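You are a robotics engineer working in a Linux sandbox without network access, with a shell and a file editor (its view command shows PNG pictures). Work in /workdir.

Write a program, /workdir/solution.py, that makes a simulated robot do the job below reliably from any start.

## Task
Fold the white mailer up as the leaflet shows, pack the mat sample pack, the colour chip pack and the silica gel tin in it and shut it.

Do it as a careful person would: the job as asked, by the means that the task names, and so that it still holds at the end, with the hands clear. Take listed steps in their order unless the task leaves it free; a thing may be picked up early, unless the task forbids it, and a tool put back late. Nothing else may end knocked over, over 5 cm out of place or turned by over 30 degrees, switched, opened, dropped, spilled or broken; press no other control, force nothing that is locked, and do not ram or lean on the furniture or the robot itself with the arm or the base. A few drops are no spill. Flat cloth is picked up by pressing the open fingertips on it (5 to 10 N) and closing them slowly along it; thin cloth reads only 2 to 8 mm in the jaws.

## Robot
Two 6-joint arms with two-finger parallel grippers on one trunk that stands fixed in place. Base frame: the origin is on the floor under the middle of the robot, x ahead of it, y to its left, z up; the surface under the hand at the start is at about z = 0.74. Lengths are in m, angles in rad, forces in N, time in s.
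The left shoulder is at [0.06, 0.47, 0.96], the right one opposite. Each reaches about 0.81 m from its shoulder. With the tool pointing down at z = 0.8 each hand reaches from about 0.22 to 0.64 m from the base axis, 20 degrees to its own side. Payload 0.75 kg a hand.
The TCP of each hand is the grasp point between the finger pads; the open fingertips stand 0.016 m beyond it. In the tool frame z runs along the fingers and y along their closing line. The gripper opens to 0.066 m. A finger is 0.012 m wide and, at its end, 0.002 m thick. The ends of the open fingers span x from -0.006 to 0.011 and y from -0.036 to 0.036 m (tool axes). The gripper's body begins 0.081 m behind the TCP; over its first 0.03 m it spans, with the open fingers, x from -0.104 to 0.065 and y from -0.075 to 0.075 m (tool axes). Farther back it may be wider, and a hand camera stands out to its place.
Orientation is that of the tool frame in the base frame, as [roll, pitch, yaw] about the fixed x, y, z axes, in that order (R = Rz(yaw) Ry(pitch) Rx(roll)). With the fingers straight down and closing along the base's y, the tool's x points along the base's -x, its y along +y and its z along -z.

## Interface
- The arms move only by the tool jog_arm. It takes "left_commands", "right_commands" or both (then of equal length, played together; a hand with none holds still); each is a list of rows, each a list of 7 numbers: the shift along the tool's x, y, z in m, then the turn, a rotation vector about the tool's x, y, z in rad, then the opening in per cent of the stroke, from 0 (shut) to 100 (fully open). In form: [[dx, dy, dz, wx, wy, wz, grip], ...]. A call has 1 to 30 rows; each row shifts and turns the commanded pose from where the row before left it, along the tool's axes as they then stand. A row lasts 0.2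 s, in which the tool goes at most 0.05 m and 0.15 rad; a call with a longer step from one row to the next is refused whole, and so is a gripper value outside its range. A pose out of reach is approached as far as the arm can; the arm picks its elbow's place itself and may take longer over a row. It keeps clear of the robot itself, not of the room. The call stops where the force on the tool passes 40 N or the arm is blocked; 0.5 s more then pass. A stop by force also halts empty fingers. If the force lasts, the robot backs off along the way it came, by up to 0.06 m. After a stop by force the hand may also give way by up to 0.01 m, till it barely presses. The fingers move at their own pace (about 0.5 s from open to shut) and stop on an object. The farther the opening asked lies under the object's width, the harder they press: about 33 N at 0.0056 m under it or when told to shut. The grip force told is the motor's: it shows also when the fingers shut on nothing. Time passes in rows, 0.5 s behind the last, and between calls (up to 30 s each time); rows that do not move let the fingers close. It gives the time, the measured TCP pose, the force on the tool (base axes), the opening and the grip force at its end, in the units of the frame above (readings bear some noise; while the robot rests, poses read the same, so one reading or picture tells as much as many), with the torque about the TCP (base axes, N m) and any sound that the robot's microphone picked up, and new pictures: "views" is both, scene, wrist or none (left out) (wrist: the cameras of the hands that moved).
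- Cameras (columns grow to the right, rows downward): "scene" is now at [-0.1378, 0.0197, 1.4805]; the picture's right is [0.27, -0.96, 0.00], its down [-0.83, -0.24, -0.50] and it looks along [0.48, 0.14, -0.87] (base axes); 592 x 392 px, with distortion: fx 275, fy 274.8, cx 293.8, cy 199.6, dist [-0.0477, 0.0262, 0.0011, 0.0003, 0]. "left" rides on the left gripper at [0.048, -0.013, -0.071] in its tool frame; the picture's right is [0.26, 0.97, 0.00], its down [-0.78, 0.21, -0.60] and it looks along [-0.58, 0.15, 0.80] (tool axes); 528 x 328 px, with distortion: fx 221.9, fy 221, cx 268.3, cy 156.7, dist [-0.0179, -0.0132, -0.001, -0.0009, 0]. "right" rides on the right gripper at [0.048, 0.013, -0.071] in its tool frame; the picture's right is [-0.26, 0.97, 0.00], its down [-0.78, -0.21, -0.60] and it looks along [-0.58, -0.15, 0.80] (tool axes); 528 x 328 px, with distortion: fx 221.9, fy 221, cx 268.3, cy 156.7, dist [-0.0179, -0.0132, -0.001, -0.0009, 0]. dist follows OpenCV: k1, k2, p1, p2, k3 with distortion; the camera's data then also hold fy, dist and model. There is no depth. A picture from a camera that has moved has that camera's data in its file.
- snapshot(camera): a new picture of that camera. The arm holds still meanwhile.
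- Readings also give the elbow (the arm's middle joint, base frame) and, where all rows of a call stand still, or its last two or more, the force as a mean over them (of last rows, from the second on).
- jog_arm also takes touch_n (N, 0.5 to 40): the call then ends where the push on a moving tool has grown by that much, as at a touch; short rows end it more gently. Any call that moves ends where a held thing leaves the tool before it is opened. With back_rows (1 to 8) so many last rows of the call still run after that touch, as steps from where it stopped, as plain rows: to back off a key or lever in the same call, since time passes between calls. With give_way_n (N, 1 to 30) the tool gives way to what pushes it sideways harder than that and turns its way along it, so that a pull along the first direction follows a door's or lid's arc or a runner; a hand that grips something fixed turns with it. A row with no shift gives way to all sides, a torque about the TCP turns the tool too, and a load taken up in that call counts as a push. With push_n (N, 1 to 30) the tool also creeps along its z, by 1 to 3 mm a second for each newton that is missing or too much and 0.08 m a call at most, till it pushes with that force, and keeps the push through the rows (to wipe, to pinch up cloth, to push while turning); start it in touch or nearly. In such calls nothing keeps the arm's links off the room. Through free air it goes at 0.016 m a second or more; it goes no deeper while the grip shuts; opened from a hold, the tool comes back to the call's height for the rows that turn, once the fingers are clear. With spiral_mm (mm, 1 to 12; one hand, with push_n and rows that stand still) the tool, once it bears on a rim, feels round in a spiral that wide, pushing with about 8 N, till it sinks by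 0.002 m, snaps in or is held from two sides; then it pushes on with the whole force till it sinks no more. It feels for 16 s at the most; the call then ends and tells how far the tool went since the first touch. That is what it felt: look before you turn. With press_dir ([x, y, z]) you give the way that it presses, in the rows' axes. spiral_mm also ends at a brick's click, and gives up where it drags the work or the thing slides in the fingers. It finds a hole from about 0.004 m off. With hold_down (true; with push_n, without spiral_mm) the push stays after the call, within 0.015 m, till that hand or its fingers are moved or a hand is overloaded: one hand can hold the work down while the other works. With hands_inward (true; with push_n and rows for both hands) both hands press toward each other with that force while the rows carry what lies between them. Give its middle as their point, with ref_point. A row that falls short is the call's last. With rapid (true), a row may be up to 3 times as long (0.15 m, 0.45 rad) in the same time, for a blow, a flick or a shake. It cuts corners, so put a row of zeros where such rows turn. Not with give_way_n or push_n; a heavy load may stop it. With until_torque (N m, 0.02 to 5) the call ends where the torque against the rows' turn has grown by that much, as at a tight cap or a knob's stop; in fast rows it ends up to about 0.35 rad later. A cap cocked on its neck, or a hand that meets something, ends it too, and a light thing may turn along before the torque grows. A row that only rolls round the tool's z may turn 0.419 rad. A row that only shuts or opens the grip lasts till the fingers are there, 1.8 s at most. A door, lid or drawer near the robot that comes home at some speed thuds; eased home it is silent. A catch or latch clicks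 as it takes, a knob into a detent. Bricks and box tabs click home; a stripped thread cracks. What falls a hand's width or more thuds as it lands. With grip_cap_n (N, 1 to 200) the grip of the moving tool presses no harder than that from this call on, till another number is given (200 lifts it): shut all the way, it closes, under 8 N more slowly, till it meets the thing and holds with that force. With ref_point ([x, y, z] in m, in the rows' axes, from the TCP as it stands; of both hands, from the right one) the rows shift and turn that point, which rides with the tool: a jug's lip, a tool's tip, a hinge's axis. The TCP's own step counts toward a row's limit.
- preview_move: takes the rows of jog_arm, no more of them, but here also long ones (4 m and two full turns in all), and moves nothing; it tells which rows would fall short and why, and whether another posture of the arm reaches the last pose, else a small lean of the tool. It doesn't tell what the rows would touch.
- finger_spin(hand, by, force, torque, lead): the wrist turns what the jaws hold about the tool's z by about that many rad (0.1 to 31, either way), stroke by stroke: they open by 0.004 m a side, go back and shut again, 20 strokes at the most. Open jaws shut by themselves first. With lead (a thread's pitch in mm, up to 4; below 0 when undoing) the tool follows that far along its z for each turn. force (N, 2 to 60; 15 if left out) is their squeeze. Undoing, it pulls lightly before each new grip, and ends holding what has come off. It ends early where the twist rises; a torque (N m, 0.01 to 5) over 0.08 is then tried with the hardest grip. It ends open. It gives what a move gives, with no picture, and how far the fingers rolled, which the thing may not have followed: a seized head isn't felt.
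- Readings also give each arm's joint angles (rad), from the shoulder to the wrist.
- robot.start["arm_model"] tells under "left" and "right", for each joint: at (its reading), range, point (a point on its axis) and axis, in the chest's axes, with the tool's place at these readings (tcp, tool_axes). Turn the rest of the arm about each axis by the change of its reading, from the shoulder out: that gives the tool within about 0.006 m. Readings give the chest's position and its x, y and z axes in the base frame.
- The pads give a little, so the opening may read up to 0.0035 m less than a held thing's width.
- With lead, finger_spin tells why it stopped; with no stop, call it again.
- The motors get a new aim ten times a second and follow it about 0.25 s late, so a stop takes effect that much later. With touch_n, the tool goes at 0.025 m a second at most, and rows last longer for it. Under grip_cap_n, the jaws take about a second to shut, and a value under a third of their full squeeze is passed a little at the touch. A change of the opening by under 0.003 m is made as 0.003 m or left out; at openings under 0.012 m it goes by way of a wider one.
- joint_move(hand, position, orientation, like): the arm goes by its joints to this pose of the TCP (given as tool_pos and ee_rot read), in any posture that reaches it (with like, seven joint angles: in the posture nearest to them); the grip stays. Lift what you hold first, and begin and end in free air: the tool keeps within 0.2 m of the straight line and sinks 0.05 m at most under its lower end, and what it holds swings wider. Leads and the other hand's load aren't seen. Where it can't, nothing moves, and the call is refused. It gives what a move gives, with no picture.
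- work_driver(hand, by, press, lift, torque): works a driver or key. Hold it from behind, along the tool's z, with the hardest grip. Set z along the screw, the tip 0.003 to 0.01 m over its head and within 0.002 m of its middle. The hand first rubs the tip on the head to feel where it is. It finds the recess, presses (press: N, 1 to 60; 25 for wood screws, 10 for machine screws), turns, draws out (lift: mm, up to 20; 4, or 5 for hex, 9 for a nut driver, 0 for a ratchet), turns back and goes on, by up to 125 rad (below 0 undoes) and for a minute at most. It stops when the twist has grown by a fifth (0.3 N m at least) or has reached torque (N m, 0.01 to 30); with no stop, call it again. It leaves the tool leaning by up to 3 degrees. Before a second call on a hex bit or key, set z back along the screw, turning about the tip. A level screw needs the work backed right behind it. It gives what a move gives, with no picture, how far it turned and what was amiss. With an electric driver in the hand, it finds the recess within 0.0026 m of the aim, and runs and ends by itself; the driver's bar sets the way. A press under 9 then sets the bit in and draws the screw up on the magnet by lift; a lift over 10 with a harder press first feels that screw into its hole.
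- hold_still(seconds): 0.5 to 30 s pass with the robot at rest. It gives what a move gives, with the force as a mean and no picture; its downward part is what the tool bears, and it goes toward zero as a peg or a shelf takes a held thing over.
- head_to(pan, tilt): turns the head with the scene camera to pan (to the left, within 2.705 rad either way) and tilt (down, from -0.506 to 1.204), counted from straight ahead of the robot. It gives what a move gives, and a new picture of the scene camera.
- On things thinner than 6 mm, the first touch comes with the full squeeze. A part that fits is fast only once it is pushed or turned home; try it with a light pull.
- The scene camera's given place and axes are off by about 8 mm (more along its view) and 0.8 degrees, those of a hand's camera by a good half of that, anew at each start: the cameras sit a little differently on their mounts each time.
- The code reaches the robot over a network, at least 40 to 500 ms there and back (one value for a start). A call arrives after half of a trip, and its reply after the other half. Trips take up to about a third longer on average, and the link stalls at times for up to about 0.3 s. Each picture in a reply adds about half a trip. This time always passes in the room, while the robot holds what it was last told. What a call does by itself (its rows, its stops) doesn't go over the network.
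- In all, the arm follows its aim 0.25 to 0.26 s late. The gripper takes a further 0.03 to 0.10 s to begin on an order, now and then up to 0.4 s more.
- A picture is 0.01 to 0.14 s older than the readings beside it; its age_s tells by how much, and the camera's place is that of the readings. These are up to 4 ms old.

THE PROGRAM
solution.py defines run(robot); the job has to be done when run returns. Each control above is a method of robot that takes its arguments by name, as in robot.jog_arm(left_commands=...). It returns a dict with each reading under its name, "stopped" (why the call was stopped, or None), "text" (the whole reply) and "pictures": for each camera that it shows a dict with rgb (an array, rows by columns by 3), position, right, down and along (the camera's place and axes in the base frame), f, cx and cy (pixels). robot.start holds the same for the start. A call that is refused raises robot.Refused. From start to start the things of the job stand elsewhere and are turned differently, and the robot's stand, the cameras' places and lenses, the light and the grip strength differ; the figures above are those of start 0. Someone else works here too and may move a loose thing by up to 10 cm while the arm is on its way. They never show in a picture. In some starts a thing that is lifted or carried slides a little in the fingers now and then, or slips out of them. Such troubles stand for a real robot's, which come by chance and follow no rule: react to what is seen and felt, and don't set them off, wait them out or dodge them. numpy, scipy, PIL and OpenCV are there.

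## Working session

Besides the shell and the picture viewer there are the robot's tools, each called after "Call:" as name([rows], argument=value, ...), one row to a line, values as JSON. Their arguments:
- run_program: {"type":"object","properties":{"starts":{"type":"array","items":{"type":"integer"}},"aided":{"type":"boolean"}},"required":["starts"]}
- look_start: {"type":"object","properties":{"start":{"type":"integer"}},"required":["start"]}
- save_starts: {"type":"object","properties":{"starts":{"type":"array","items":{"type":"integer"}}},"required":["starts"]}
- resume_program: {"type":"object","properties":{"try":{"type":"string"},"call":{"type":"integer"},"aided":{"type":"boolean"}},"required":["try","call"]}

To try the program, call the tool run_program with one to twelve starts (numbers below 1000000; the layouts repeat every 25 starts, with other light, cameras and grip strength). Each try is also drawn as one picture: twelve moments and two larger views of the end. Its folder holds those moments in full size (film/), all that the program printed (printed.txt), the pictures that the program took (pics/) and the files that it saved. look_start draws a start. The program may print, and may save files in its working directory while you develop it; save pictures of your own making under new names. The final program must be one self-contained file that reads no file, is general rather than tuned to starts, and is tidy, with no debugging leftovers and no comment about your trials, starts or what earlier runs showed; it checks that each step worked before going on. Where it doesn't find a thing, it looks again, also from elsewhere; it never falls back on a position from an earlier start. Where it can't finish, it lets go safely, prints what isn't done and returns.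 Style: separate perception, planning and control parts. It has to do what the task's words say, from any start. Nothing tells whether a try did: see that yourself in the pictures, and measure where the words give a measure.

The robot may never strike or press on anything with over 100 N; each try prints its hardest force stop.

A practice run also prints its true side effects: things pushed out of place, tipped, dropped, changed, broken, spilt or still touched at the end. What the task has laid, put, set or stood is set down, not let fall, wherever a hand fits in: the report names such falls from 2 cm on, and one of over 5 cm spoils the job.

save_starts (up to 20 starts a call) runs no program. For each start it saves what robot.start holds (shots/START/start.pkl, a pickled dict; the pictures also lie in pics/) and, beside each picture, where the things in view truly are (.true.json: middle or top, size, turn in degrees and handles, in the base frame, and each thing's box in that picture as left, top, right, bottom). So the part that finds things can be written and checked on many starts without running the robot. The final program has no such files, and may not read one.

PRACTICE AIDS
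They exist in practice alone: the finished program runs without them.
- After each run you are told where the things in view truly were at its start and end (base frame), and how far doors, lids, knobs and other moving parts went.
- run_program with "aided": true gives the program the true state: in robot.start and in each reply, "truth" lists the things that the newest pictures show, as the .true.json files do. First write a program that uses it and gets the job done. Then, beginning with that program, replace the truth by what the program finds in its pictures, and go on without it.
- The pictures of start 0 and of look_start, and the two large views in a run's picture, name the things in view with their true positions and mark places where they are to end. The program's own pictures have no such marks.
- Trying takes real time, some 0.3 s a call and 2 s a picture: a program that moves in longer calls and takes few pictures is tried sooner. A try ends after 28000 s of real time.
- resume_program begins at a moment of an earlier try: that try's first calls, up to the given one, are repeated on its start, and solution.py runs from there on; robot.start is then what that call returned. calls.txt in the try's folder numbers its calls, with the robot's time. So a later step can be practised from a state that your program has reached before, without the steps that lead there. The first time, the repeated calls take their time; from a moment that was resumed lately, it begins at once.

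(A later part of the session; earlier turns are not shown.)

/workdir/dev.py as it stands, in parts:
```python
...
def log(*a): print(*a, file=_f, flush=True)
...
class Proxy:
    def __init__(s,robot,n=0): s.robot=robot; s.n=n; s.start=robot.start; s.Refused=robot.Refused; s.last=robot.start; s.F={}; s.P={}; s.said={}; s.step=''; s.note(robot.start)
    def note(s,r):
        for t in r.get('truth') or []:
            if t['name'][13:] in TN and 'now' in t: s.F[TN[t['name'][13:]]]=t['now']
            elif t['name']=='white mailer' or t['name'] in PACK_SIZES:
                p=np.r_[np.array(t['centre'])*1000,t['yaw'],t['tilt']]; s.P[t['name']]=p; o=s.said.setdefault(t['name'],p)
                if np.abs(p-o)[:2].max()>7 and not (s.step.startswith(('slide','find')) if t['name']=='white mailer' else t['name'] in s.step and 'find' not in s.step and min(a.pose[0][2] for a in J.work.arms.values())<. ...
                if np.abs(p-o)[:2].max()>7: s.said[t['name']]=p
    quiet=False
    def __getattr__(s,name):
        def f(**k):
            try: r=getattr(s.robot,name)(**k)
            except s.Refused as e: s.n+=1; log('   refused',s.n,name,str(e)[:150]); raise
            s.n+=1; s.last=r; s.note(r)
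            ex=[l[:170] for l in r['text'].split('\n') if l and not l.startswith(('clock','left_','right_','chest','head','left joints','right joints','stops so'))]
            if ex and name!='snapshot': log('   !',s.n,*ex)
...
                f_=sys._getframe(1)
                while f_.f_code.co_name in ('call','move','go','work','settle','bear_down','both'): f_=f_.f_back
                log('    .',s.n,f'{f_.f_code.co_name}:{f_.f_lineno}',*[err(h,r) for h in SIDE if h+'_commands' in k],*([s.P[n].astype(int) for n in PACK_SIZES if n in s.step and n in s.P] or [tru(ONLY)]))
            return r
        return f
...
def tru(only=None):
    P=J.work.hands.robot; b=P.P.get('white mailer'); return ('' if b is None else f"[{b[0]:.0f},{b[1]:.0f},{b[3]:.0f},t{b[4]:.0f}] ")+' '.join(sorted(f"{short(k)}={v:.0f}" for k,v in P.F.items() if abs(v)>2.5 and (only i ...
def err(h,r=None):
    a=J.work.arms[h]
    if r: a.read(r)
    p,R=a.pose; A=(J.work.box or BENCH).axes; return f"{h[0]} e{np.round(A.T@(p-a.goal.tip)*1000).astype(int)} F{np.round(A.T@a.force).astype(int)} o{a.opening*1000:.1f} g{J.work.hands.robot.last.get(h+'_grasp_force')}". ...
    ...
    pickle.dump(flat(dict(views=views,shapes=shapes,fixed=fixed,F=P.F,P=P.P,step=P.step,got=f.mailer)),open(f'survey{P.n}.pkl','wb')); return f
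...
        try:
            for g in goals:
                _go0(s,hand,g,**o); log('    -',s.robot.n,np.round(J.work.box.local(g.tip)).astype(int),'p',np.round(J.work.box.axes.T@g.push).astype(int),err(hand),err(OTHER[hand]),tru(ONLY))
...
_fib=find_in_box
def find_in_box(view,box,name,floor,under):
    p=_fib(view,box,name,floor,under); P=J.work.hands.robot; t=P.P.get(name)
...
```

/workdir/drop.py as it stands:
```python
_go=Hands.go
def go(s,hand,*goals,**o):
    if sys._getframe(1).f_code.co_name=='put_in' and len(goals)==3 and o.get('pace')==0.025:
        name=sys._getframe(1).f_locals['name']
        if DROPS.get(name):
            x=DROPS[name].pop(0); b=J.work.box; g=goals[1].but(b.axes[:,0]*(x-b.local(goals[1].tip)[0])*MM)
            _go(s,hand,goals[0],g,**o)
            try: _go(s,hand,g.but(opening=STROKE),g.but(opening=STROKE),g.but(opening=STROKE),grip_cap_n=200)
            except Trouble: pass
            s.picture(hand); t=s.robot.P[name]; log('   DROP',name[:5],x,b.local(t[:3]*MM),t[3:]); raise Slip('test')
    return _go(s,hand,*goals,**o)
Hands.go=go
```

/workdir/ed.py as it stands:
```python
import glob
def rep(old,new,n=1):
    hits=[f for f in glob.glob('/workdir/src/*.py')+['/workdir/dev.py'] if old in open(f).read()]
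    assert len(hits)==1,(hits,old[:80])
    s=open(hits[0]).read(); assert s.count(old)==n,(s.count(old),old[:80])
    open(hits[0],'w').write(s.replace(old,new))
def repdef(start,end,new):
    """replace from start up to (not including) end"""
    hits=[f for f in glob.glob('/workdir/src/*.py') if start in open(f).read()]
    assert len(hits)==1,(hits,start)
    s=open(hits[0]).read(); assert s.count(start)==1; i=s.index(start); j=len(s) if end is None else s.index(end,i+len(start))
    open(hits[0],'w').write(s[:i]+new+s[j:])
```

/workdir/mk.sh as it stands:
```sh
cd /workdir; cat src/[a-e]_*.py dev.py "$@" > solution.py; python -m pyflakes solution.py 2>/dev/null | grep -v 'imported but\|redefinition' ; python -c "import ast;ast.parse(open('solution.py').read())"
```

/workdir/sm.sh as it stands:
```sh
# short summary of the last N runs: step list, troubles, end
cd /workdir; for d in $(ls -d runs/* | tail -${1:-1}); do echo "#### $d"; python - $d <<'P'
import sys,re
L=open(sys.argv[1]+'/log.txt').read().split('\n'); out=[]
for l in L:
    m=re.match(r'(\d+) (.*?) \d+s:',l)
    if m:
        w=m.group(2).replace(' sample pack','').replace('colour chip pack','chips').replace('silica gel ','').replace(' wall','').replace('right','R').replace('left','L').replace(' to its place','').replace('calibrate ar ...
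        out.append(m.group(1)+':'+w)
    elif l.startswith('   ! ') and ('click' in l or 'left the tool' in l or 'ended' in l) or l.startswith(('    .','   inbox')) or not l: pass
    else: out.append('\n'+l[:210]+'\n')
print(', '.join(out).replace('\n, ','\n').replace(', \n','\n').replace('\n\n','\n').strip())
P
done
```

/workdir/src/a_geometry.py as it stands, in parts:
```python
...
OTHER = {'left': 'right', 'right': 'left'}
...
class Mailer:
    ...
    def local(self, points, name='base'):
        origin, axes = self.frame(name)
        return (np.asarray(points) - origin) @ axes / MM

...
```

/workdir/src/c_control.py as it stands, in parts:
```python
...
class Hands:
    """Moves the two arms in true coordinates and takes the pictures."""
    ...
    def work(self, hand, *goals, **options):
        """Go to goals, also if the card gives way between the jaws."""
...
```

Call:
run_program(starts=[1,2,6,8,9,3], aided=true)

```text
start 1: the program ran to its end; ended at 2041 s after 930 calls; force stops 0; side effects: none; picture: runs/093_start1/film.png
truly, at the start (base frame, m): white mailer middle [0.471, 0.023, 0.741], turned 69.0 degrees; mat sample pack middle [0.342, -0.341, 0.748], turned -159.0 degrees; white mailer inside top [0.467, 0.024, 0.743], turned 69.0 degrees; colour chip pack middle [0.38, 0.337, 0.748], turned 89.0 degrees; silica gel tin middle [0.606, 0.306, 0.748], turned -153.0 degrees; white mailer left back ear middle [0.353, -0.058, 0.741], turned to 0.0 degrees (shut 90.0, open 0.0); white mailer left inner wall middle [0.402, -0.16, 0.741], turned to 0.0 degrees (shut 90.0, open 0.0); white mailer left wall top middle [0.413, -0.129, 0.741], turned to 0.0 degrees (shut 90.0, open 0.0); white mailer left outer wall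 middle [0.425, -0.098, 0.741], turned to -0.0 degrees (shut 90.0, open 0.0); white mailer left lid wing middle [0.278, -0.021, 0.741], turned to 0.0 degrees (shut 90.0, open 0.0); white mailer right lid wing middle [0.356, 0.184, 0.741], turned to 0.0 degrees (shut 90.0, open 0.0); white mailer right back ear middle [0.437, 0.162, 0.741], turned to 0.0 degrees (shut 90.0, open 0.0); white mailer left front ear middle [0.506, -0.116, 0.741], turned to -0.0 degrees (shut 90.0, open 0.0); white mailer back wall middle [0.393, 0.052, 0.741], turned to -0.0 degrees (shut 90.0, open 0.0); white mailer lid middle [0.317, 0.081, 0.741], turned to -0.0 degrees (shut 90.0, open 0.0); white mailer tuck flap middle [0.245, 0.109, 0.741], turned to -0.0 degrees (shut 90.0, open 0.0)
truly, at the end (base frame, m): white mailer right wall top middle [0.439, -0.106, 0.803], turned to 81.6 degrees (shut 90.0, open 0.0); white mailer right inner wall middle [0.439, -0.102, 0.774], turned to 97.7 degrees (shut 90.0, open 0.0); white mailer left wall top middle [0.424, 0.084, 0.803], turned to 82.3 degrees (shut 90.0, open 0.0); white mailer left outer wall middle [0.424, 0.087, 0.772], turned to 89.6 degrees (shut 90.0, open 0.0); white mailer left lid wing middle [0.426, 0.076, 0.778], turned to 89.0 degrees (shut 90.0, open 0.0)
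truly, parts that move: white mailer left back ear turns from 90 (shut) to 0 (open) degrees: 0 at the start, -27.8 to 139.7 on the way, 89.5 at the end; white mailer left inner wall turns from 90 (shut) to 0 (open) degrees: 0 at the start, 0 to 108.9 on the way, 97 at the end; white mailer left wall top turns from 90 (shut) to 0 (open) degrees: 0 at the start, 0 to 98.3 on the way, 82.3 at the end; white mailer left outer wall turns from 90 (shut) to 0 (open) degrees: -0 at the start, -0.2 to 90.4 on the way, 89.6 at the end; white mailer left lid wing turns from 90 (shut) to 0 (open) degrees: 0 at the start, -0.1 to 97.3 on the way, 89 at the end; white mailer right lid wing turns from 90 (shut) to 0 (open) degrees: 0 at the start, 0 to 96.2 on the way, 89 at the end; white mailer right back ear turns from 90 (shut) to 0 (open) degrees: 0 at the start, -27.8 to 144.4 on the way, 89.5 at the end; white mailer left front ear turns from 90 (shut) to 0 (open) degrees: -0 at the start, -27.9 to 141 on the way, 89.5 at the end

start 2: the program ran to its end; ended at 1584 s after 804 calls; force stops 2, the hardest at 40 N; side effects: none; picture: runs/093_start2/film.png
truly, at the start (base frame, m): white mailer middle [0.324, -0.12, 0.741], turned -132.0 degrees; mat sample pack middle [0.402, -0.416, 0.748], turned 45.0 degrees; white mailer inside top [0.327, -0.123, 0.743], turned -132.0 degrees; colour chip pack middle [0.425, 0.288, 0.748], turned -54.0 degrees; silica gel tin middle [0.511, 0.147, 0.748], turned -39.0 degrees; white mailer left front ear middle [0.341, 0.022, 0.741], turned to -0.0 degrees (shut 90.0, open 0.0); white mailer left wall top middle [0.432, 0.002, 0.741], turned to 0.0 degrees (shut 90.0, open 0.0); white mailer left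 outer wall middle [0.41, -0.023, 0.741], turned to -0.0 degrees (shut 90.0, open 0.0); white mailer left inner wall middle [0.454, 0.027, 0.741], turned to 0.0 degrees (shut 90.0, open 0.0); white mailer front wall middle [0.262, -0.065, 0.741], turned to 0.0 degrees (shut 90.0, open 0.0); white mailer left back ear middle [0.463, -0.086, 0.741], turned to 0.0 degrees (shut 90.0, open 0.0); white mailer back wall middle [0.386, -0.175, 0.741], turned to -0.0 degrees (shut 90.0, open 0.0); white mailer right outer wall middle [0.238, -0.216, 0.741], turned to -0.0 degrees (shut 90.0, open 0.0); white mailer right back ear middle [0.307, -0.262, 0.741], turned to 0.0 degrees (shut 90.0, open 0.0); white mailer right wall top middle [0.216, -0.242, 0.741], turned to 0.0 degrees (shut 90.0, open 0.0); white mailer right front ear middle [0.185, -0.154, 0.741], turned to -0.0 degrees (shut 90.0, open 0.0)
truly, at the end (base frame, m): white mailer middle [0.434, -0.009, 0.741], turned -89.0 degrees; mat sample pack middle [0.402, -0.416, 0.748], turned 45.0 degrees; white mailer inside top [0.438, -0.009, 0.743], turned -89.0 degrees; colour chip pack middle [0.343, 0.37, 0.748], turned -4.0 degrees; silica gel tin middle [0.495, 0.365, 0.748], turned -3.0 degrees; white mailer left inner wall middle [0.432, 0.101, 0.81], turned to 69.4 degrees (shut 90.0, open 0.0); white mailer right wall top middle [0.436, -0.105, 0.803], turned to 83.4 degrees (shut 90.0, open 0.0); white mailer left front ear middle [0.404, 0.086, 0.77], turned to 87.2 degrees (shut 90.0, open 0.0); white mailer right front ear middle [0.407, -0.105, 0.77], turned to 89.5 degrees (shut 90.0, open 0.0); white mailer front wall middle [0.382, -0.01, 0.772], turned to 91.0 degrees (shut 90.0, open 0.0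); white mailer left lid wing middle [0.483, 0.101, 0.854], turned to -0.9 degrees (shut 90.0, open 0.0); white mailer right lid wing middle [0.485, -0.118, 0.854], turned to 3.7 degrees (shut 90.0, open 0.0); white mailer right inner wall middle [0.436, -0.101, 0.773], turned to 95.9 degrees (shut 90.0, open 0.0); white mailer right outer wall middle [0.436, -0.108, 0.772], turned to 89.6 degrees (shut 90.0, open 0.0); white mailer left outer wall middle [0.432, 0.108, 0.766], turned to 51.5 degrees (shut 90.0, open 0.0); white mailer tuck flap middle [0.482, -0.009, 0.931], turned to -0.0 degrees (shut 90.0, open 0.0)
truly, parts that move: white mailer left front ear turns from 90 (shut) to 0 (open) degrees: -0 at the start, -18.6 to 131.3 on the way, 87.2 at the end; white mailer left wall top turns from 90 (shut) to 0 (open) degrees: 0 at the start, -0.3 to 78.3 on the way, 32.1 at the end; white mailer left outer wall turns from 90 (shut) to 0 (open) degrees: -0 at the start, -0.2 to 90.5 on the way, 51.5 at the end; white mailer left inner wall turns from 90 (shut) to 0 (open) degrees: 0 at the start, 0 to 129.9 on the way, 69.4 at the end; white mailer front wall turns from 90 (shut) to 0 (open) degrees: 0 at the start, 0 to 143 on the way, 91 at the end; white mailer left back ear turns from 90 (shut) to 0 (open) degrees: 0 at the start, -27.8 to 137.7 on the way, 87.3 at the end; white mailer back wall turns from 90 (shut) to 0 (open) degrees: -0 at the start, -0.4 to 148.1 on the way, 91.1 at the end; white mailer right outer wall turns from 90 (shut) to 0 (open) degrees: -0 at the start, -0.2 to 90.4 on the way, 89.6 at the end
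Could not raise the front wall: a move ended early: stopped in row 7 (left hand): the force on the tool passed its limit at 40 N (the readings are from after the stop); the commanded pose is now the measured one.
Could not raise the front wall: a move ended early: stopped in row 7 (left hand): the force on the tool passed its limit at 40 N (the readings are from after the stop); the commanded pose is now the measured one.

start 6: the program ran to its end; ended at 1321 s after 619 calls; force stops 0; side effects: none; picture: runs/093_start6/film.png
truly, at the start (base frame, m): white mailer middle [0.356, -0.043, 0.741], turned -142.0 degrees; mat sample pack middle [0.337, -0.43, 0.748], turned -19.0 degrees; white mailer inside top [0.359, -0.046, 0.743], turned -142.0 degrees; colour chip pack middle [0.303, 0.26, 0.748], turned -153.0 degrees; silica gel tin middle [0.55, 0.212, 0.748], turned -124.0 degrees; white mailer right lid wing middle [0.372, -0.24, 0.741], turned to 0.0 degrees (shut 90.0, open 0.0); white mailer lid middle [0.458, -0.173, 0.741], turned to -0.0 degrees (shut 90.0, open 0.0); white mailer tuck flap middle [0.506, -0.234, 0.741], turned to -0.0 degrees (shut 90.0, open 0.0); white mailer right back ear middle [0.314, -0.18, 0.741], turned to 0.0 degrees (shut 90.0, open 0.0); white mailer back wall middle [0.408, -0.109, 0.741], turned to -0.0 degrees (shut 90.0, open 0.0); white mailer left front ear middle [0.399, 0.094, 0.741], turned to -0.0 degrees (shut 90.0, open 0.0); white mailer front wall middle [0.305, 0.022, 0.741], turned to 0.0 degrees (shut 90.0, open 0.0); white mailer left outer wall middle [0.458, 0.036, 0.741], turned to -0.0 degrees (shut 90.0, open 0.0); white mailer right outer wall middle [0.255, -0.123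, 0.741], turned to -0.0 degrees (shut 90.0, open 0.0); white mailer left wall top middle [0.484, 0.057, 0.741], turned to 0.0 degrees (shut 90.0, open 0.0); white mailer left lid wing middle [0.544, -0.105, 0.741], turned to 0.0 degrees (shut 90.0, open 0.0)
truly, at the end (base frame, m): white mailer middle [0.394, 0.017, 0.741], turned -98.0 degrees; mat sample pack middle [0.337, -0.43, 0.748], turned -19.0 degrees; white mailer inside top [0.398, 0.016, 0.743], turned -98.0 degrees; colour chip pack middle [0.326, 0.366, 0.748], turned 5.0 degrees; silica gel tin middle [0.488, 0.368, 0.748], turned 5.0 degrees; white mailer right inner wall middle [0.379, -0.093, 0.81], turned to 71.7 degrees (shut 90.0, open 0.0); white mailer right front ear middle [0.349, -0.076, 0.772], turned to 83.7 degrees (shut 90.0, open 0.0); white mailer right wall top middle [0.375, -0.119, 0.793], turned to 29.1 degrees (shut 90.0, open 0.0); white mailer right lid wing middle [0.433, -0.099, 0.853], turned to 7.9 degrees (shut 90.0, open 0.0); white mailer left front ear middle [0.376, 0.12, 0.772], turned to 77.6 degrees (shut 90.0, open 0.0); white mailer front wall middle [0.34, 0.024, 0.772], turned to 85.4 degrees (shut 90.0, open 0.0); white mailer right outer wall middle [0.378, -0.1, 0.766], turned to 51.9 degrees (shut 90.0, open 0.0); white mailer right back ear middle [0.412, -0.083, 0.772], turned to 85.8 degrees (shut 90.0, open 0.0); white mailer left lid wing middle [0.466, 0.117, 0.853], turned to 0.1 degrees (shut 90.0, open 0.0); white mailer tuck flap middle [0.452, 0.009, 0.931], turned to 0.0 degrees (shut 90.0, open 0.0); white mailer lid middle [0.451, 0.009, 0.853], turned to 3.8 degrees (shut 90.0, open 0.0)
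truly, parts that move: white mailer right lid wing turns from 90 (shut) to 0 (open) degrees: 0 at the start, 0 to 19 on the way, 7.9 at the end; white mailer lid turns from 90 (shut) to 0 (open) degrees: -0 at the start, -0 to 16.6 on the way, 3.8 at the end; white mailer tuck flap turns from 90 (shut) to 0 (open) degrees: -0 at the start, -0 to -0 on the way, 0 at the end; white mailer right back ear turns from 90 (shut) to 0 (open) degrees: 0 at the start, -27.8 to 144 on the way, 85.8 at the end; white mailer back wall turns from 90 (shut) to 0 (open) degrees: -0 at the start, -0.4 to 147.8 on the way, 85.6 at the end; white mailer left front ear turns from 90 (shut) to 0 (open) degrees: -0 at the start, -25.4 to 131.5 on the way, 77.6 at the end; white mailer front wall turns from 90 (shut) to 0 (open) degrees: 0 at the start, 0 to 145.5 on the way, 85.4 at the end; white mailer left outer wall turns from 90 (shut) to 0 (open) degrees: -0 at the start, -0.2 to 0.8 on the way, 0.7 at the end
Could not lock the right side wall: a move ended early: stopped in row 19 (right hand): the held thing left the tool; the commanded pose is now the measured one.

start 8: the program ran to its end; ended at 1839 s after 841 calls; force stops 1, the hardest at 40 N; side effects: none; picture: runs/093_start8/film.png
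truly, at the start (base frame, m): white mailer middle [0.353, 0.098, 0.741], turned -87.0 degrees; mat sample pack middle [0.463, -0.273, 0.748], turned 69.0 degrees; white mailer inside top [0.357, 0.098, 0.743], turned -87.0 degrees; colour chip pack middle [0.42, 0.376, 0.748], turned -178.0 degrees; silica gel tin middle [0.547, 0.313, 0.748], turned -76.0 degrees; white mailer right front ear middle [0.277, -0.024, 0.741], turned to -0.0 degrees (shut 90.0, open 0.0); white mailer right wall top middle [0.361, -0.065, 0.741], turned to 0.0 degrees (shut 90.0, open 0.0); white mailer right outer wall middle [0.359, -0.031, 0.741], turned to -0.0 degrees (shut 90.0, open 0.0); white mailer right inner wall middle [0.362, -0.098, 0.741], turned to 0.0 degrees (shut 90.0, open 0.0); white mailer left inner wall middle [0.344, 0.294, 0.741], turned to 0.0 degrees (shut 90.0, open 0.0); white mailer left wall top middle [0.346, 0.26, 0.741], turned to 0.0 degrees (shut 90.0, open 0.0); white mailer front wall middle [0.27, 0.094, 0.741], turned to -0.0 degrees (shut 90.0, open 0.0); white mailer left outer wall middle [0.347, 0.227, 0.741], turned to -0.0 degrees (shut 90.0, open 0.0); white mailer right back ear middle [0.44, -0.016, 0.741], turned to 0.0 degrees (shut 90.0, open 0.0); white mailer left back ear middle [0.429, 0.219, 0.741], turned to 0.0 degrees (shut 90.0, open 0.0); white mailer left front ear middle [0.266, 0.212, 0.741], turned to -0.0 degrees (shut 90.0, open 0.0)
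truly, at the end (base frame, m): white mailer right wall top middle [0.421, -0.101, 0.803], turned to 81.6 degrees (shut 90.0, open 0.0); white mailer right outer wall middle [0.421, -0.105, 0.772], turned to 89.6 degrees (shut 90.0, open 0.0); white mailer left wall top middle [0.419, 0.089, 0.803], turned to 85.1 degrees (shut 90.0, open 0.0); white mailer right inner wall middle [0.421, -0.098, 0.774], turned to 97.6 degrees (shut 90.0, open 0.0); white mailer left outer wall middle [0.419, 0.092, 0.772], turned to 89.6 degrees (shut 90.0, open 0.0); white mailer left inner wall middle [0.419, 0.085, 0.773], turned to 94.3 degrees (shut 90.0, open 0.0); white mailer left lid wing middle [0.42, 0.081, 0.778], turned to 88.9 degrees (shut 90.0, open 0.0)
truly, parts that move: white mailer right front ear turns from 90 (shut) to 0 (open) degrees: -0 at the start, -27.9 to 137.2 on the way, 89.5 at the end; white mailer right wall top turns from 90 (shut) to 0 (open) degrees: 0 at the start, -0.1 to 97.8 on the way, 81.6 at the end; white mailer right outer wall turns from 90 (shut) to 0 (open) degrees: -0 at the start, -0.1 to 90.4 on the way, 89.6 at the end; white mailer right inner wall turns from 90 (shut) to 0 (open) degrees: 0 at the start, 0 to 110.1 on the way, 97.6 at the end; white mailer left inner wall turns from 90 (shut) to 0 (open) degrees: 0 at the start, 0 to 108.2 on the way, 94.3 at the end; white mailer left wall top turns from 90 (shut) to 0 (open) degrees: 0 at the start, 0 to 98.6 on the way, 85.1 at the end; white mailer front wall turns from 90 (shut) to 0 (open) degrees: -0 at the start, -0 to 146.5 on the way, 89.3 at the end; white mailer left outer wall turns from 90 (shut) to 0 (open) degrees: -0 at the start, -0.2 to 90.4 on the way, 89.6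 at the end
Could not raise the front wall: a move ended early: stopped in row 7 (left hand): the force on the tool passed its limit at 40 N (the readings are from after the stop); the commanded pose is now the measured one.

start 9: the program ran to its end; ended at 2103 s after 996 calls; force stops 2, the hardest at 40 N; side effects: none; picture: runs/093_start9/film.png
truly, at the start (base frame, m): white mailer middle [0.319, -0.071, 0.741], turned -99.0 degrees; mat sample pack middle [0.496, -0.332, 0.748], turned 89.0 degrees; white mailer inside top [0.323, -0.071, 0.743], turned -99.0 degrees; colour chip pack middle [0.458, 0.301, 0.748], turned 87.0 degrees; silica gel tin middle [0.563, 0.183, 0.748], turned 127.0 degrees; white mailer back wall middle [0.401, -0.084, 0.741], turned to -0.0 degrees (shut 90.0, open 0.0); white mailer right back ear middle [0.38, -0.2, 0.741], turned to 0.0 degrees (shut 90.0, open 0.0); white mailer right lid wing middle [0.464, -0.205, 0.741], turned to 0.0 degrees (shut 90.0, open 0.0); white mailer lid middle [0.481, -0.097, 0.741], turned to -0.0 degrees (shut 90.0, open 0.0); white mailer right outer wall middle [0.298, -0.198, 0.741], turned to -0.0 degrees (shut 90.0, open 0.0); white mailer left inner wall middle [0.351, 0.123, 0.741], turned to 0.0 degrees (shut 90.0, open 0.0); white mailer right wall top middle [0.292, -0.231, 0.741], turned to 0.0 degrees (shut 90.0, open 0.0); white mailer left wall top middle [0.346, 0.09, 0.741], turned to 0.0 degrees (shut 90.0, open 0.0); white mailer tuck flap middle [0.558, -0.11, 0.741], turned to -0.0 degrees (shut 90.0, open 0.0); white mailer right inner wall middle [0.287, -0.264, 0.741], turned to 0.0 degrees (shut 90.0, open 0.0); white mailer left outer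 wall middle [0.34, 0.057, 0.741], turned to -0.0 degrees (shut 90.0, open 0.0)
truly, at the end (base frame, m): white mailer right wall top middle [0.419, -0.102, 0.803], turned to 80.2 degrees (shut 90.0, open 0.0); white mailer left wall top middle [0.426, 0.088, 0.803], turned to 82.3 degrees (shut 90.0, open 0.0); white mailer right inner wall middle [0.42, -0.098, 0.774], turned to 99.0 degrees (shut 90.0, open 0.0); white mailer left outer wall middle [0.426, 0.092, 0.772], turned to 89.6 degrees (shut 90.0, open 0.0); white mailer left inner wall middle [0.426, 0.084, 0.773], turned to 97.0 degrees (shut 90.0, open 0.0); white mailer left lid wing middle [0.427, 0.08, 0.778], turned to 89.0 degrees (shut 90.0, open 0.0)
truly, parts that move: white mailer back wall turns from 90 (shut) to 0 (open) degrees: -0 at the start, -0.4 to 147.7 on the way, 91.1 at the end; white mailer right back ear turns from 90 (shut) to 0 (open) degrees: 0 at the start, -27.8 to 142.2 on the way, 89.5 at the end; white mailer right lid wing turns from 90 (shut) to 0 (open) degrees: 0 at the start, 0 to 96.3 on the way, 89 at the end; white mailer lid turns from 90 (shut) to 0 (open) degrees: -0 at the start, -63.5 to 91.5 on the way, 91.5 at the end; white mailer right outer wall turns from 90 (shut) to 0 (open) degrees: -0 at the start, -0.1 to 90.4 on the way, 89.6 at the end; white mailer left inner wall turns from 90 (shut) to 0 (open) degrees: 0 at the start, 0 to 111.7 on the way, 97 at the end; white mailer right wall top turns from 90 (shut) to 0 (open) degrees: 0 at the start, -0.3 to 97.7 on the way, 80.2 at the end; white mailer left wall top turns from 90 (shut) to 0 (open) degrees: 0 at the start, -0.1 to 98.2 on the way, 82.3 at the end
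Could not raise the front wall: a move ended early: stopped in row 17 (left hand): the force on the tool passed its limit at 40 N (the readings are from after the stop); the commanded pose is now the measured one.
Could not raise the front wall: a move ended early: stopped in row 14 (left hand): the force on the tool passed its limit at 40 N (the readings are from after the stop); the commanded pose is now the measured one.
Could not pack the silica gel tin: the silica gel tin is not where it was.

start 3: the program ran to its end; ended at 2254 s after 1035 calls; force stops 2, the hardest at 40 N; side effects: none; picture: runs/093_start3/film.png
truly, at the start (base frame, m): white mailer middle [0.395, 0.149, 0.741], turned 96.0 degrees; mat sample pack middle [0.427, -0.337, 0.748], turned 158.0 degrees; white mailer inside top [0.391, 0.149, 0.743], turned 96.0 degrees; colour chip pack middle [0.317, 0.409, 0.748], turned -133.0 degrees; silica gel tin middle [0.507, 0.401, 0.748], turned 135.0 degrees; white mailer left back ear middle [0.326, 0.023, 0.741], turned to 0.0 degrees (shut 90.0, open 0.0); white mailer left outer wall middle [0.408, 0.021, 0.741], turned to -0.0 degrees (shut 90.0, open 0.0); white mailer left wall top middle [0.412, -0.013, 0.741], turned to 0.0 degrees (shut 90.0, open 0.0); white mailer left inner wall middle [0.415, -0.046, 0.741], turned to 0.0 degrees (shut 90.0, open 0.0); white mailer left lid wing middle [0.243, 0.023, 0.741], turned to 0.0 degrees (shut 90.0, open 0.0); white mailer back wall middle [0.312, 0.141, 0.741], turned to -0.0 degrees (shut 90.0, open 0.0); white mailer left front ear middle [0.488, 0.04, 0.741], turned to -0.0 degrees (shut 90.0, open 0.0); white mailer lid middle [0.231, 0.132, 0.741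], turned to -0.0 degrees (shut 90.0, open 0.0); white mailer front wall middle [0.477, 0.158, 0.741], turned to 0.0 degrees (shut 90.0, open 0.0); white mailer right inner wall middle [0.375, 0.344, 0.741], turned to 0.0 degrees (shut 90.0, open 0.0); white mailer right wall top middle [0.378, 0.311, 0.741], turned to 0.0 degrees (shut 90.0, open 0.0)
truly, at the end (base frame, m): white mailer right wall top middle [0.419, -0.106, 0.803], turned to 83.9 degrees (shut 90.0, open 0.0); white mailer right outer wall middle [0.418, -0.109, 0.772], turned to 89.6 degrees (shut 90.0, open 0.0); white mailer right inner wall middle [0.419, -0.102, 0.773], turned to 95.4 degrees (shut 90.0, open 0.0); white mailer left wall top middle [0.432, 0.084, 0.803], turned to 81.5 degrees (shut 90.0, open 0.0); white mailer left outer wall middle [0.432, 0.088, 0.772], turned to 89.6 degrees (shut 90.0, open 0.0); white mailer left inner wall middle [0.432, 0.08, 0.774], turned to 97.8 degrees (shut 90.0, open 0.0); white mailer left lid wing middle [0.433, 0.076, 0.778], turned to 89.0 degrees (shut 90.0, open 0.0)
truly, parts that move: white mailer left back ear turns from 90 (shut) to 0 (open) degrees: 0 at the start, -27.8 to 137.7 on the way, 89.5 at the end; white mailer left outer wall turns from 90 (shut) to 0 (open) degrees: -0 at the start, -0.2 to 90.4 on the way, 89.6 at the end; white mailer left wall top turns from 90 (shut) to 0 (open) degrees: 0 at the start, 0 to 98.2 on the way, 81.5 at the end; white mailer left inner wall turns from 90 (shut) to 0 (open) degrees: 0 at the start, 0 to 105.4 on the way, 97.8 at the end; white mailer left lid wing turns from 90 (shut) to 0 (open) degrees: 0 at the start, -0.2 to 96.4 on the way, 89 at the end; white mailer back wall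 turns from 90 (shut) to 0 (open) degrees: -0 at the start, -0.3 to 148.1 on the way, 91.1 at the end; white mailer left front ear turns from 90 (shut) to 0 (open) degrees: -0 at the start, -22.3 to 142.7 on the way, 89.5 at the end; white mailer lid turns from 90 (shut) to 0 (open) degrees: -0 at the start, -59.9 to 91.5 on the way, 91.5 at the end
Could not lock the right side wall: a move ended early: stopped in row 8 (right hand): the force on the tool passed its limit at 40 N (the readings are from after the stop); the commanded pose is now the measured one.
Could not lock the right side wall: a move ended early: stopped in row 4 (right hand): the held thing left the tool; the commanded pose is now the measured one.
Could not lock the left side wall: a move ended early: stopped in row 10 (left hand): the force on the tool passed its limit at 40 N (the readings are from after the stop); the commanded pose is now the measured one.
```

```bash
cd /workdir; sed -i "s/l.startswith('    .') or not l/l.startswith(('    .','   inbox')) or not l/" sm.sh; sh sm.sh 6
```

```text
#### runs/093_start1
0:cal, 18:set aside chips, 33:set aside tin, 50:slide mailer, 63:slide mailer, 76:slide mailer, 89:slide mailer, 101:slide mailer, 113:cal at bench, 139:start L, 168:start R
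   MOVED 215 white  [397. -11. 741. -87.   0.] -> [399.  -3. 741. -88.   0.]
196:start front, 225:prop back, 255:slide mailer, 274:raise front, 297:raise front
   MOVED 335 white  [420.   3. 742. -89.   0.] -> [428.   3. 741. -85.   0.]
321:raise front, 345:raise back
   MOVED 385 white  [428.   3. 741. -85.   0.] -> [419.   0. 742. -88.   0.]
371:raise back
   MOVED 408 white  [419.   0. 742. -88.   0.] -> [434.  -7. 741. -98.   0.]
397:turn L ears in, 432:slide mailer, 453:turn L ears in, 485:turn R ears in, 520:raise R side, 546:squares, 580:lock R side, 614:raise L side, 637:lock L side, 674:bend lid back, 704:pack mat, 727:pack chips, 750:pack tin, 776:set lid upR, 805:turn wings in, 834:bend tuck flap, 862:shut lid
   MOVED 901 white  [424.   1. 741. -92.   0.] -> [432. -11. 741. -85.   0.]
889:shut lid, 914:press lid home
END None
final [432,-11,-85,t0] B=91 F=89 lid=91 tuck=88 w+=89 w-=89 [433. -13. 751.  96.   0.] [435. -15. 767. -84.   0.] [434. -14. 783.  95.   0.]
calls 930 time 1165 cpu 201
#### runs/093_start2
0:cal, 20:set aside chips, 35:set aside tin, 52:slide mailer, 65:cal at bench, 91:slide mailer, 111:start L, 138:start R, 167:start front, 195:slide mailer, 215:prop back, 247:slide mailer
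   MOVED 276 white  [413.  -8. 741. -89.   0.] -> [427.  -6. 744. -88.   3.]
   ! 276 stopped in row 7 (left hand): the force on the tool passed its limit at 40 N (the readings are from after the stop); the commanded pose is now the measured one
   TROUBLE 276 a move ended early: stopped in row 7 (left hand): the force on the tool passed its limit at 40 N (the readings are from  raise_front:2126 overbend:2093 l e[0 0 0] F[-1 -1 4] o0.4 g1.3 r e[0 0 0] 
265:raise front, 284:find mailer again, 291:slide mailer
   ! 322 stopped in row 7 (left hand): the force on the tool passed its limit at 40 N (the readings are from after the stop); the commanded pose is now the measured one
   TROUBLE 322 a move ended early: stopped in row 7 (left hand): the force on the tool passed its limit at 40 N (the readings are from  raise_front:2126 overbend:2093 l e[0 0 0] F[-1 -1 4] o0.4 g1.6 r e[0 0 0] 
311:raise front, 330:find mailer again, 337:slide mailer, 357:raise front, 379:raise front, 402:slide mailer, 422:raise back, 446:raise back, 473:turn L ears in, 507:turn R ears in, 539:raise R side, 565:squares
   MOVED 614 white  [427.  -6. 744. -88.   3.] -> [419.  -8. 741. -88.   0.]
597:lock R side, 634:raise L side
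   MOVED 680 white  [419.  -8. 741. -88.   0.] -> [418. -17. 741. -85.   0.]
658:lock L side
   MOVED 712 white  [418. -17. 741. -85.   0.] -> [424. -26. 741. -83.   0.]
690:lock L side, 722:slide mailer, 742:lock L side
   MOVED 784 white  [424.  -5. 742. -90.   0.] -> [432.  -3. 741. -92.   0.]
771:lock L side
stop before lock the left side wall 804
calls 804 time 960 cpu 201
#### runs/093_start3
0:cal, 20:set aside chips, 36:set aside mat, 54:slide mailer, 67:slide mailer, 80:slide mailer, 93:slide mailer, 106:cal at bench, 132:slide mailer, 152:start L, 181:start R, 209:start front
   MOVED 252 white  [415.  -6. 742. -87.   0.] -> [418.   3. 742. -87.   1.]
237:prop back, 267:raise front, 291:raise front, 313:raise back, 337:raise back
   MOVED 374 white  [418.   3. 742. -87.   1.] -> [ 436.   -7.  741. -100.    0.]
362:turn L ears in, 396:slide mailer, 417:turn L ears in, 453:turn R ears in, 490:raise R side, 513:squares, 545:lock R side
   MOVED 585 white  [419.   2. 741. -93.   0.] -> [427.   6. 741. -87.   0.]
   ! 585 stopped in row 8 (right hand): the force on the tool passed its limit at 40 N (the readings are from after the stop); the commanded pose is now the measured one
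   TROUBLE 585 a move ended early: stopped in row 8 (right hand): the force on the tool passed its limit at 40 N (the readings are from roll_side:2202 l e[-4 2 0] F[-1 -2 4] o65.5 g0.1 r e[0 0 0] F[-4 3 2] o40.
573:lock R side, 593:find mailer again
   TROUBLE 614 a move ended early: stopped in row 4 (right hand): the held thing left the tool; the commanded pose is now the measured  roll_side:2205 l e[0 0 0] F[0 0 0] o66.1 g0.0 r e[0 0 0] F[-1 1 3] o26.2 g
601:lock R side, 622:find mailer again
   MOVED 645 white  [427.   6. 741. -87.   0.] -> [434.  14. 742. -85.   0.]
630:lock R side, 668:slide mailer, 686:raise L side, 710:lock L side
   ! 749 stopped in row 10 (left hand): the force on the tool passed its limit at 40 N (the readings are from after the stop); the commanded pose is now the measured one
   TROUBLE 749 a move ended early: stopped in row 10 (left hand): the force on the tool passed its limit at 40 N (the readings are from roll_side:2202 l e[0 0 0] F[4 3 -1] o34.3 g0.2 r e[1 1 0] F[2 -1 7] o64.8 
737:lock L side, 757:find mailer again
   MOVED 778 white  [416.   2. 742. -90.   0.] -> [424.  -3. 741. -94.   0.]
765:lock L side, 806:bend lid back, 833:pack mat, 859:pack chips, 882:pack tin, 909:set lid upR, 935:turn wings in, 964:bend tuck flap, 992:shut lid
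   MOVED 1025 white  [424.  -3. 741. -94.   0.] -> [425. -11. 741. -94.   0.]
1019:press lid home
END None
final [425,-11,-94,t0] B=91 F=89 lid=92 tuck=88 w+=89 w-=89 [427. -15. 751.  86.   0.] [431. -18. 767.  86.   0.] [430. -18. 783.  87.   0.]
calls 1035 time 1280 cpu 242
#### runs/093_start6
0:cal, 18:set aside chips, 35:set aside tin, 52:slide mailer, 66:cal at bench, 92:slide mailer, 112:start L, 141:start L, 171:start R, 199:start front, 227:prop back, 257:raise front, 280:raise front, 302:raise back, 328:raise back, 353:turn L ears in, 389:turn R ears in, 421:raise R side, 445:squares
   MOVED 495 white  [406.   4. 742. -92.   0.] -> [402. -11. 741. -91.   0.]
   MOVED 496 white  [402. -11. 741. -91.   0.] -> [399.   4. 741. -93.   0.]
475:lock R side, 506:squares, 529:lock R side
   MOVED 574 white  [399.   4. 741. -93.   0.] -> [397.  15. 742. -95.   0.]
560:lock R side
   TROUBLE 602 a move ended early: stopped in row 19 (right hand): the held thing left the tool; the commanded pose is now the measured roll_side:2202 l e[0 0 0] F[2 0 5] o65.8 g0.0 r e[0 0 0] F[-2 1 0] o21.7 g
591:lock R side, 610:find mailer again
stop before lock the right side wall 619
calls 619 time 812 cpu 179
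#### runs/093_start8
0:cal, 18:set aside tin, 36:set aside mat, 53:slide mailer, 66:cal at bench, 92:start L, 120:start R, 149:start front, 177:prop back
   ! 219 stopped in row 7 (left hand): the force on the tool passed its limit at 40 N (the readings are from after the stop); the commanded pose is now the measured one
   TROUBLE 219 a move ended early: stopped in row 7 (left hand): the force on the tool passed its limit at 40 N (the readings are from  raise_front:2126 overbend:2093 l e[0 0 0] F[-1 1 4] o10.1 g0.1 r e[0 0 0] 
   MOVED 220 white  [414.  11. 742. -92.   0.] -> [427.   7. 745. -86.   3.]
207:raise front, 227:find mailer again, 234:slide mailer, 254:raise front
   MOVED 292 white  [418.   6. 741. -88.   0.] -> [427.   5. 741. -83.   0.]
279:raise front, 303:raise front, 327:slide mailer, 345:raise back
   MOVED 384 white  [427.   5. 741. -83.   0.] -> [415.   1. 742. -89.   0.]
370:raise back, 396:turn L ears in, 432:turn R ears in, 465:raise R side, 489:squares, 520:lock R side, 560:raise L side, 583:lock L side, 618:bend lid back, 648:pack mat, 672:pack chips, 695:pack tin, 717:set lid upR, 743:turn wings in
   MOVED 786 white  [415.   1. 742. -89.   0.] -> [419.  -7. 741. -89.   0.]
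770:bend tuck flap, 798:shut lid, 823:press lid home
END None
final [420,-6,-89,t0] B=91 F=89 lid=92 tuck=88 w+=89 w-=89 [420. -14. 751.  92.   0.] [422. -14. 767. -89.   0.] [422. -13. 783.  91.   0.]
calls 841 time 1061 cpu 181
#### runs/093_start9
0:cal, 21:set aside mat, 38:set aside chips, 53:set aside tin, 70:slide mailer, 83:cal at bench, 109:start L, 137:start R, 166:start front, 194:prop back, 226:slide mailer, 244:raise front
   MOVED 279 white  [416.   6. 741. -92.   0.] -> [429.   3. 741. -87.   0.]
   ! 279 stopped in row 17 (left hand): the force on the tool passed its limit at 40 N (the readings are from after the stop); the commanded pose is now the measured one
   TROUBLE 279 a move ended early: stopped in row 17 (left hand): the force on the tool passed its limit at 40 N (the readings are from raise_front:2126 overbend:2093 l e[0 0 0] F[0 1 1] o0.0 g0.0 r e[0 0 0] F[
   MOVED 280 white  [429.   3. 741. -87.   0.] -> [461.  12. 742. -78.   0.]
267:raise front, 287:find mailer again, 305:slide mailer
   ! 337 stopped in row 14 (left hand): the force on the tool passed its limit at 40 N (the readings are from after the stop); the commanded pose is now the measured one
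   TROUBLE 337 a move ended early: stopped in row 14 (left hand): the force on the tool passed its limit at 40 N (the readings are from raise_front:2126 overbend:2093 l e[0 0 0] F[1 0 1] o0.0 g0.0 r e[0 0 0] F[
   MOVED 338 white  [436.   3. 741. -85.   0.] -> [458.   9. 742. -84.   0.]
   MOVED 339 white  [458.   9. 742. -84.   0.] -> [469.  11. 742. -80.   0.]
326:raise front, 345:find mailer again, 363:slide mailer, 384:raise front, 408:raise back
   MOVED 446 white  [434.   4. 741. -88.   0.] -> [426.   3. 741. -88.   0.]
433:raise back
   MOVED 470 white  [426.   3. 741. -88.   0.] -> [ 443.   -9.  741. -102.    0.]
459:turn L ears in, 493:slide mailer, 514:turn L ears in, 549:turn R ears in, 582:raise R side, 608:squares, 639:lock R side, 674:raise L side
   MOVED 712 white  [426.   1. 741. -94.   0.] -> [434.   1. 742. -91.   0.]
698:lock L side, 735:bend lid back, 762:pack mat, 786:pack chips
   TROUBLE 813 the silica gel tin is not where it was put_in:1928 pick_up:1853 look_at_pack:1788 l e[0 0 0] F[-1 -3 1] o66.0 gNone r e[0 0 -1] F[-1 1 0] o65.8 gNone [436,-1,-91,t0] B=89 F=89 lid=-36 w+=5
809:pack tin, 817:find mailer again, 825:find tin, 830:slide mailer, 849:pack tin, 868:set lid upR, 895:turn wings in, 925:bend tuck flap
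   MOVED 972 white  [425.   1. 742. -91.   0.] -> [423.  -7. 741. -92.   0.]
953:shut lid, 980:press lid home
END None
final [423,-7,-92,t0] B=91 F=89 lid=92 tuck=88 w+=89 w-=89 [425. -11. 751.  88.   0.] [425. -11. 767. -92.   0.] [425. -14. 783.  87.   0.]
calls 996 time 1236 cpu 260
```

```bash
cd /workdir
python - <<'P'
from ed import *
rep('''_fib=find_in_box
''','''SPLIT=(); _go0=Hands.go
def go_split(s,hand,*goals,**o):
    if sys._getframe(1).f_code.co_name in SPLIT and len(goals)>6 and any(t in s.robot.step for t in TRACE):
        s.robot.quiet=True
        try:
            for g in goals:
                _go0(s,hand,g,**o); s.robot.robot.snapshot and s.robot.peek(hand); log('    -',s.robot.n,np.round(J.work.box.local(g.tip)).astype(int),'p',np.round(J.work.box.axes.T@g.push).astype(int),err(hand),err(OTHER[hand]),tru(ONLY))
        finally: s.robot.quiet=False
    else: _go0(s,hand,*goals,**o)
Hands.go=go_split
_fib=find_in_box
''')
rep('''    def __getattr__(s,name):
        def f(**k):''','''    quiet=False
    def peek(s,hand): pass
    def __getattr__(s,name):
        def f(**k):''')
rep("if name=='jog_arm' and any(t in s.step for t in TRACE):","if name=='jog_arm' and not s.quiet and not SPLIT and any(t in s.step for t in TRACE):")
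rep("s.robot.robot.snapshot and s.robot.peek(hand); ","")
rep("    def peek(s,hand): pass\n","")
P
cat > exp.py <<'P'
RESUME=[('093_start8',207),('093_start9',267)]; STEPS=1; TRACE=('front',); SPLIT=('overbend',); ONLY=('front',)
P
sh mk.sh exp.py
```

```text
(no output)
```

Call:
resume_program(try="093_start8", call=207, aided=true)

```text
start 8: the program ran to its end; ended at 435 s after 37 calls; force stops 0; side effects: none; picture: runs/094_start8/film.png
truly, at the start (base frame, m): white mailer middle [0.353, 0.098, 0.741], turned -87.0 degrees; mat sample pack middle [0.463, -0.273, 0.748], turned 69.0 degrees; white mailer inside top [0.357, 0.098, 0.743], turned -87.0 degrees; colour chip pack middle [0.42, 0.376, 0.748], turned -178.0 degrees; silica gel tin middle [0.547, 0.313, 0.748], turned -76.0 degrees; white mailer right front ear middle [0.277, -0.024, 0.741], turned to -0.0 degrees (shut 90.0, open 0.0); white mailer right wall top middle [0.361, -0.065, 0.741], turned to 0.0 degrees (shut 90.0, open 0.0); white mailer right outer wall middle [0.359, -0.031, 0.741], turned to -0.0 degrees (shut 90.0, open 0.0); white mailer right inner wall middle [0.362, -0.098, 0.741], turned to 0.0 degrees (shut 90.0, open 0.0); white mailer left inner wall middle [0.344, 0.294, 0.741], turned to 0.0 degrees (shut 90.0, open 0.0); white mailer left wall top middle [0.346, 0.26, 0.741], turned to 0.0 degrees (shut 90.0, open 0.0); white mailer front wall middle [0.27, 0.094, 0.741], turned to -0.0 degrees (shut 90.0, open 0.0); white mailer left outer wall middle [0.347, 0.227, 0.741], turned to -0.0 degrees (shut 90.0, open 0.0); white mailer right back ear middle [0.44, -0.016, 0.741], turned to 0.0 degrees (shut 90.0, open 0.0); white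 mailer left back ear middle [0.429, 0.219, 0.741], turned to 0.0 degrees (shut 90.0, open 0.0); white mailer left front ear middle [0.266, 0.212, 0.741], turned to -0.0 degrees (shut 90.0, open 0.0)
truly, at the end (base frame, m): white mailer middle [0.417, 0.005, 0.741], turned -87.0 degrees; mat sample pack middle [0.432, -0.368, 0.748], turned -179.0 degrees; white mailer inside top [0.421, 0.006, 0.743], turned -87.0 degrees; colour chip pack middle [0.42, 0.376, 0.748], turned -178.0 degrees; silica gel tin middle [0.515, 0.374, 0.748], turned 179.0 degrees; white mailer left front ear middle [0.341, 0.12, 0.764], turned to 0.0 degrees (shut 90.0, open 0.0); white mailer right front ear middle [0.351, -0.116, 0.764], turned to 0.0 degrees (shut 90.0, open 0.0); white mailer left inner wall middle [0.408, 0.2, 0.751], turned to 15.5 degrees (shut 90.0, open 0.0); white mailer left wall top middle [0.41, 0.168, 0.742], turned to 0.3 degrees (shut 90.0, open 0.0); white mailer left outer wall middle [0.411, 0.134, 0.742], turned to 0.7 degrees (shut 90.0, open 0.0); white mailer front wall middle [0.345, 0.002, 0.765], turned to 50.0 degrees (shut 90.0, open 0.0); white mailer left back ear middle [0.486, 0.127, 0.761], turned to 0.0 degrees (shut 90.0, open 0.0); white mailer left lid wing middle [0.548, 0.121, 0.816], turned to 0.2 degrees (shut 90.0, open 0.0); white mailer right outer wall middle [0.423, -0.123, 0.742], turned to 0.0 degrees (shut 90.0, open 0.0); white mailer right wall top middle [0.425, -0.157, 0.742], turned to 0.2 degrees (shut 90.0, open 0.0); white mailer right inner wall middle [0.426, -0.189, 0.75], turned to 16.2 degrees (shut 90.0, open 0.0)
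truly, parts that move: white mailer right front ear turns from 90 (shut) to 0 (open) degrees: -0 at the start, -0 to -0 on the way, 0 at the end; white mailer right wall top turns from 90 (shut) to 0 (open) degrees: 0 at the start, 0 to 2.9 on the way, 0.2 at the end; white mailer right outer wall turns from 90 (shut) to 0 (open) degrees: -0 at the start, -0.1 to 0.1 on the way, 0 at the end; white mailer right inner wall turns from 90 (shut) to 0 (open) degrees: 0 at the start, 0 to 35.3 on the way, 16.2 at the end; white mailer left inner wall turns from 90 (shut) to 0 (open) degrees: 0 at the start, 0 to 34.3 on the way, 15.5 at the end; white mailer left wall top turns from 90 (shut) to 0 (open) degrees: 0 at the start, 0 to 4.7 on the way, 0.3 at the end; white mailer front wall turns from 90 (shut) to 0 (open) degrees: -0 at the start, -0 to 91.2 on the way, 50 at the end; white mailer left outer wall turns from 90 (shut) to 0 (open) degrees: -0 at the start, -0.2 to 1.2 on the way, 0.7 at the end
```

Call:
resume_program(try="093_start9", call=267, aided=true)

```text
start 9: the program ran to its end; ended at 534 s after 44 calls; force stops 0; side effects: none; picture: runs/095_start9/film.png
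truly, at the start (base frame, m): white mailer middle [0.319, -0.071, 0.741], turned -99.0 degrees; mat sample pack middle [0.496, -0.332, 0.748], turned 89.0 degrees; white mailer inside top [0.323, -0.071, 0.743], turned -99.0 degrees; colour chip pack middle [0.458, 0.301, 0.748], turned 87.0 degrees; silica gel tin middle [0.563, 0.183, 0.748], turned 127.0 degrees; white mailer back wall middle [0.401, -0.084, 0.741], turned to -0.0 degrees (shut 90.0, open 0.0); white mailer right back ear middle [0.38, -0.2, 0.741], turned to 0.0 degrees (shut 90.0, open 0.0); white mailer right lid wing middle [0.464, -0.205, 0.741], turned to 0.0 degrees (shut 90.0, open 0.0); white mailer lid middle [0.481, -0.097, 0.741], turned to -0.0 degrees (shut 90.0, open 0.0); white mailer right outer wall middle [0.298, -0.198, 0.741], turned to -0.0 degrees (shut 90.0, open 0.0); white mailer left inner wall middle [0.351, 0.123, 0.741], turned to 0.0 degrees (shut 90.0, open 0.0); white mailer right wall top middle [0.292, -0.231, 0.741], turned to 0.0 degrees (shut 90.0, open 0.0); white mailer left wall top middle [0.346, 0.09, 0.741], turned to 0.0 degrees (shut 90.0, open 0.0); white mailer tuck flap middle [0.558, -0.11, 0.741], turned to -0.0 degrees (shut 90.0, open 0.0); white mailer right inner wall middle [0.287, -0.264, 0.741], turned to 0.0 degrees (shut 90.0, open 0.0); white mailer left outer wall middle [0.34, 0.057, 0.741], turned to -0.0 degrees (shut 90.0, open 0.0)
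truly, at the end (base frame, m): white mailer middle [0.428, 0.003, 0.742], turned -87.0 degrees; mat sample pack middle [0.436, -0.372, 0.748], turned 179.0 degrees; white mailer inside top [0.432, 0.003, 0.743], turned -87.0 degrees; colour chip pack middle [0.34, 0.37, 0.748], turned 175.0 degrees; silica gel tin middle [0.523, 0.363, 0.748], turned 175.0 degrees; white mailer left front ear middle [0.363, 0.117, 0.77], turned to -10.1 degrees (shut 90.0, open 0.0); white mailer right front ear middle [0.377, -0.118, 0.77], turned to -10.1 degrees (shut 90.0, open 0.0); white mailer left inner wall middle [0.417, 0.198, 0.75], turned to 16.3 degrees (shut 90.0, open 0.0); white mailer left wall top middle [0.419, 0.166, 0.742], turned to 0.1 degrees (shut 90.0, open 0.0); white mailer left outer wall middle [0.421, 0.132, 0.742], turned to 0.0 degrees (shut 90.0, open 0.0); white mailer front wall middle [0.374, 0.0, 0.772], turned to 86.2 degrees (shut 90.0, open 0.0); white mailer left back ear middle [0.496, 0.125, 0.76], turned to 0.0 degrees (shut 90.0, open 0.0); white mailer right outer wall middle [0.436, -0.126, 0.742], turned to 0.0 degrees (shut 90.0, open 0.0); white mailer left lid wing middle [0.562, 0.121, 0.811], turned to 0.1 degrees (shut 90.0, open 0.0); white mailer right wall top middle [0.438, -0.159, 0.742], turned to -0.1 degrees (shut 90.0, open 0.0); white mailer right inner wall middle [0.44, -0.191, 0.75], turned to 16.9 degrees (shut 90.0, open 0.0)
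truly, parts that move: white mailer back wall turns from 90 (shut) to 0 (open) degrees: -0 at the start, -0.4 to 81.8 on the way, 38.5 at the end; white mailer right back ear turns from 90 (shut) to 0 (open) degrees: 0 at the start, 0 to 0 on the way, 0 at the end; white mailer right lid wing turns from 90 (shut) to 0 (open) degrees: 0 at the start, 0 to 17 on the way, 5.9 at the end; white mailer lid turns from 90 (shut) to 0 (open) degrees: -0 at the start, -0.3 to 7.8 on the way, -0.3 at the end; white mailer right outer wall turns from 90 (shut) to 0 (open) degrees: -0 at the start, -0.1 to 0.2 on the way, 0 at the end; white mailer left inner wall turns from 90 (shut) to 0 (open) degrees: 0 at the start, 0 to 35.5 on the way, 16.3 at the end; white mailer right wall top turns from 90 (shut) to 0 (open) degrees: 0 at the start, -0.3 to 1.1 on the way, -0.1 at the end; white mailer left wall top turns from 90 (shut) to 0 (open) degrees: 0 at the start, -0.1 to 2.5 on the way, 0.1 at the end
```

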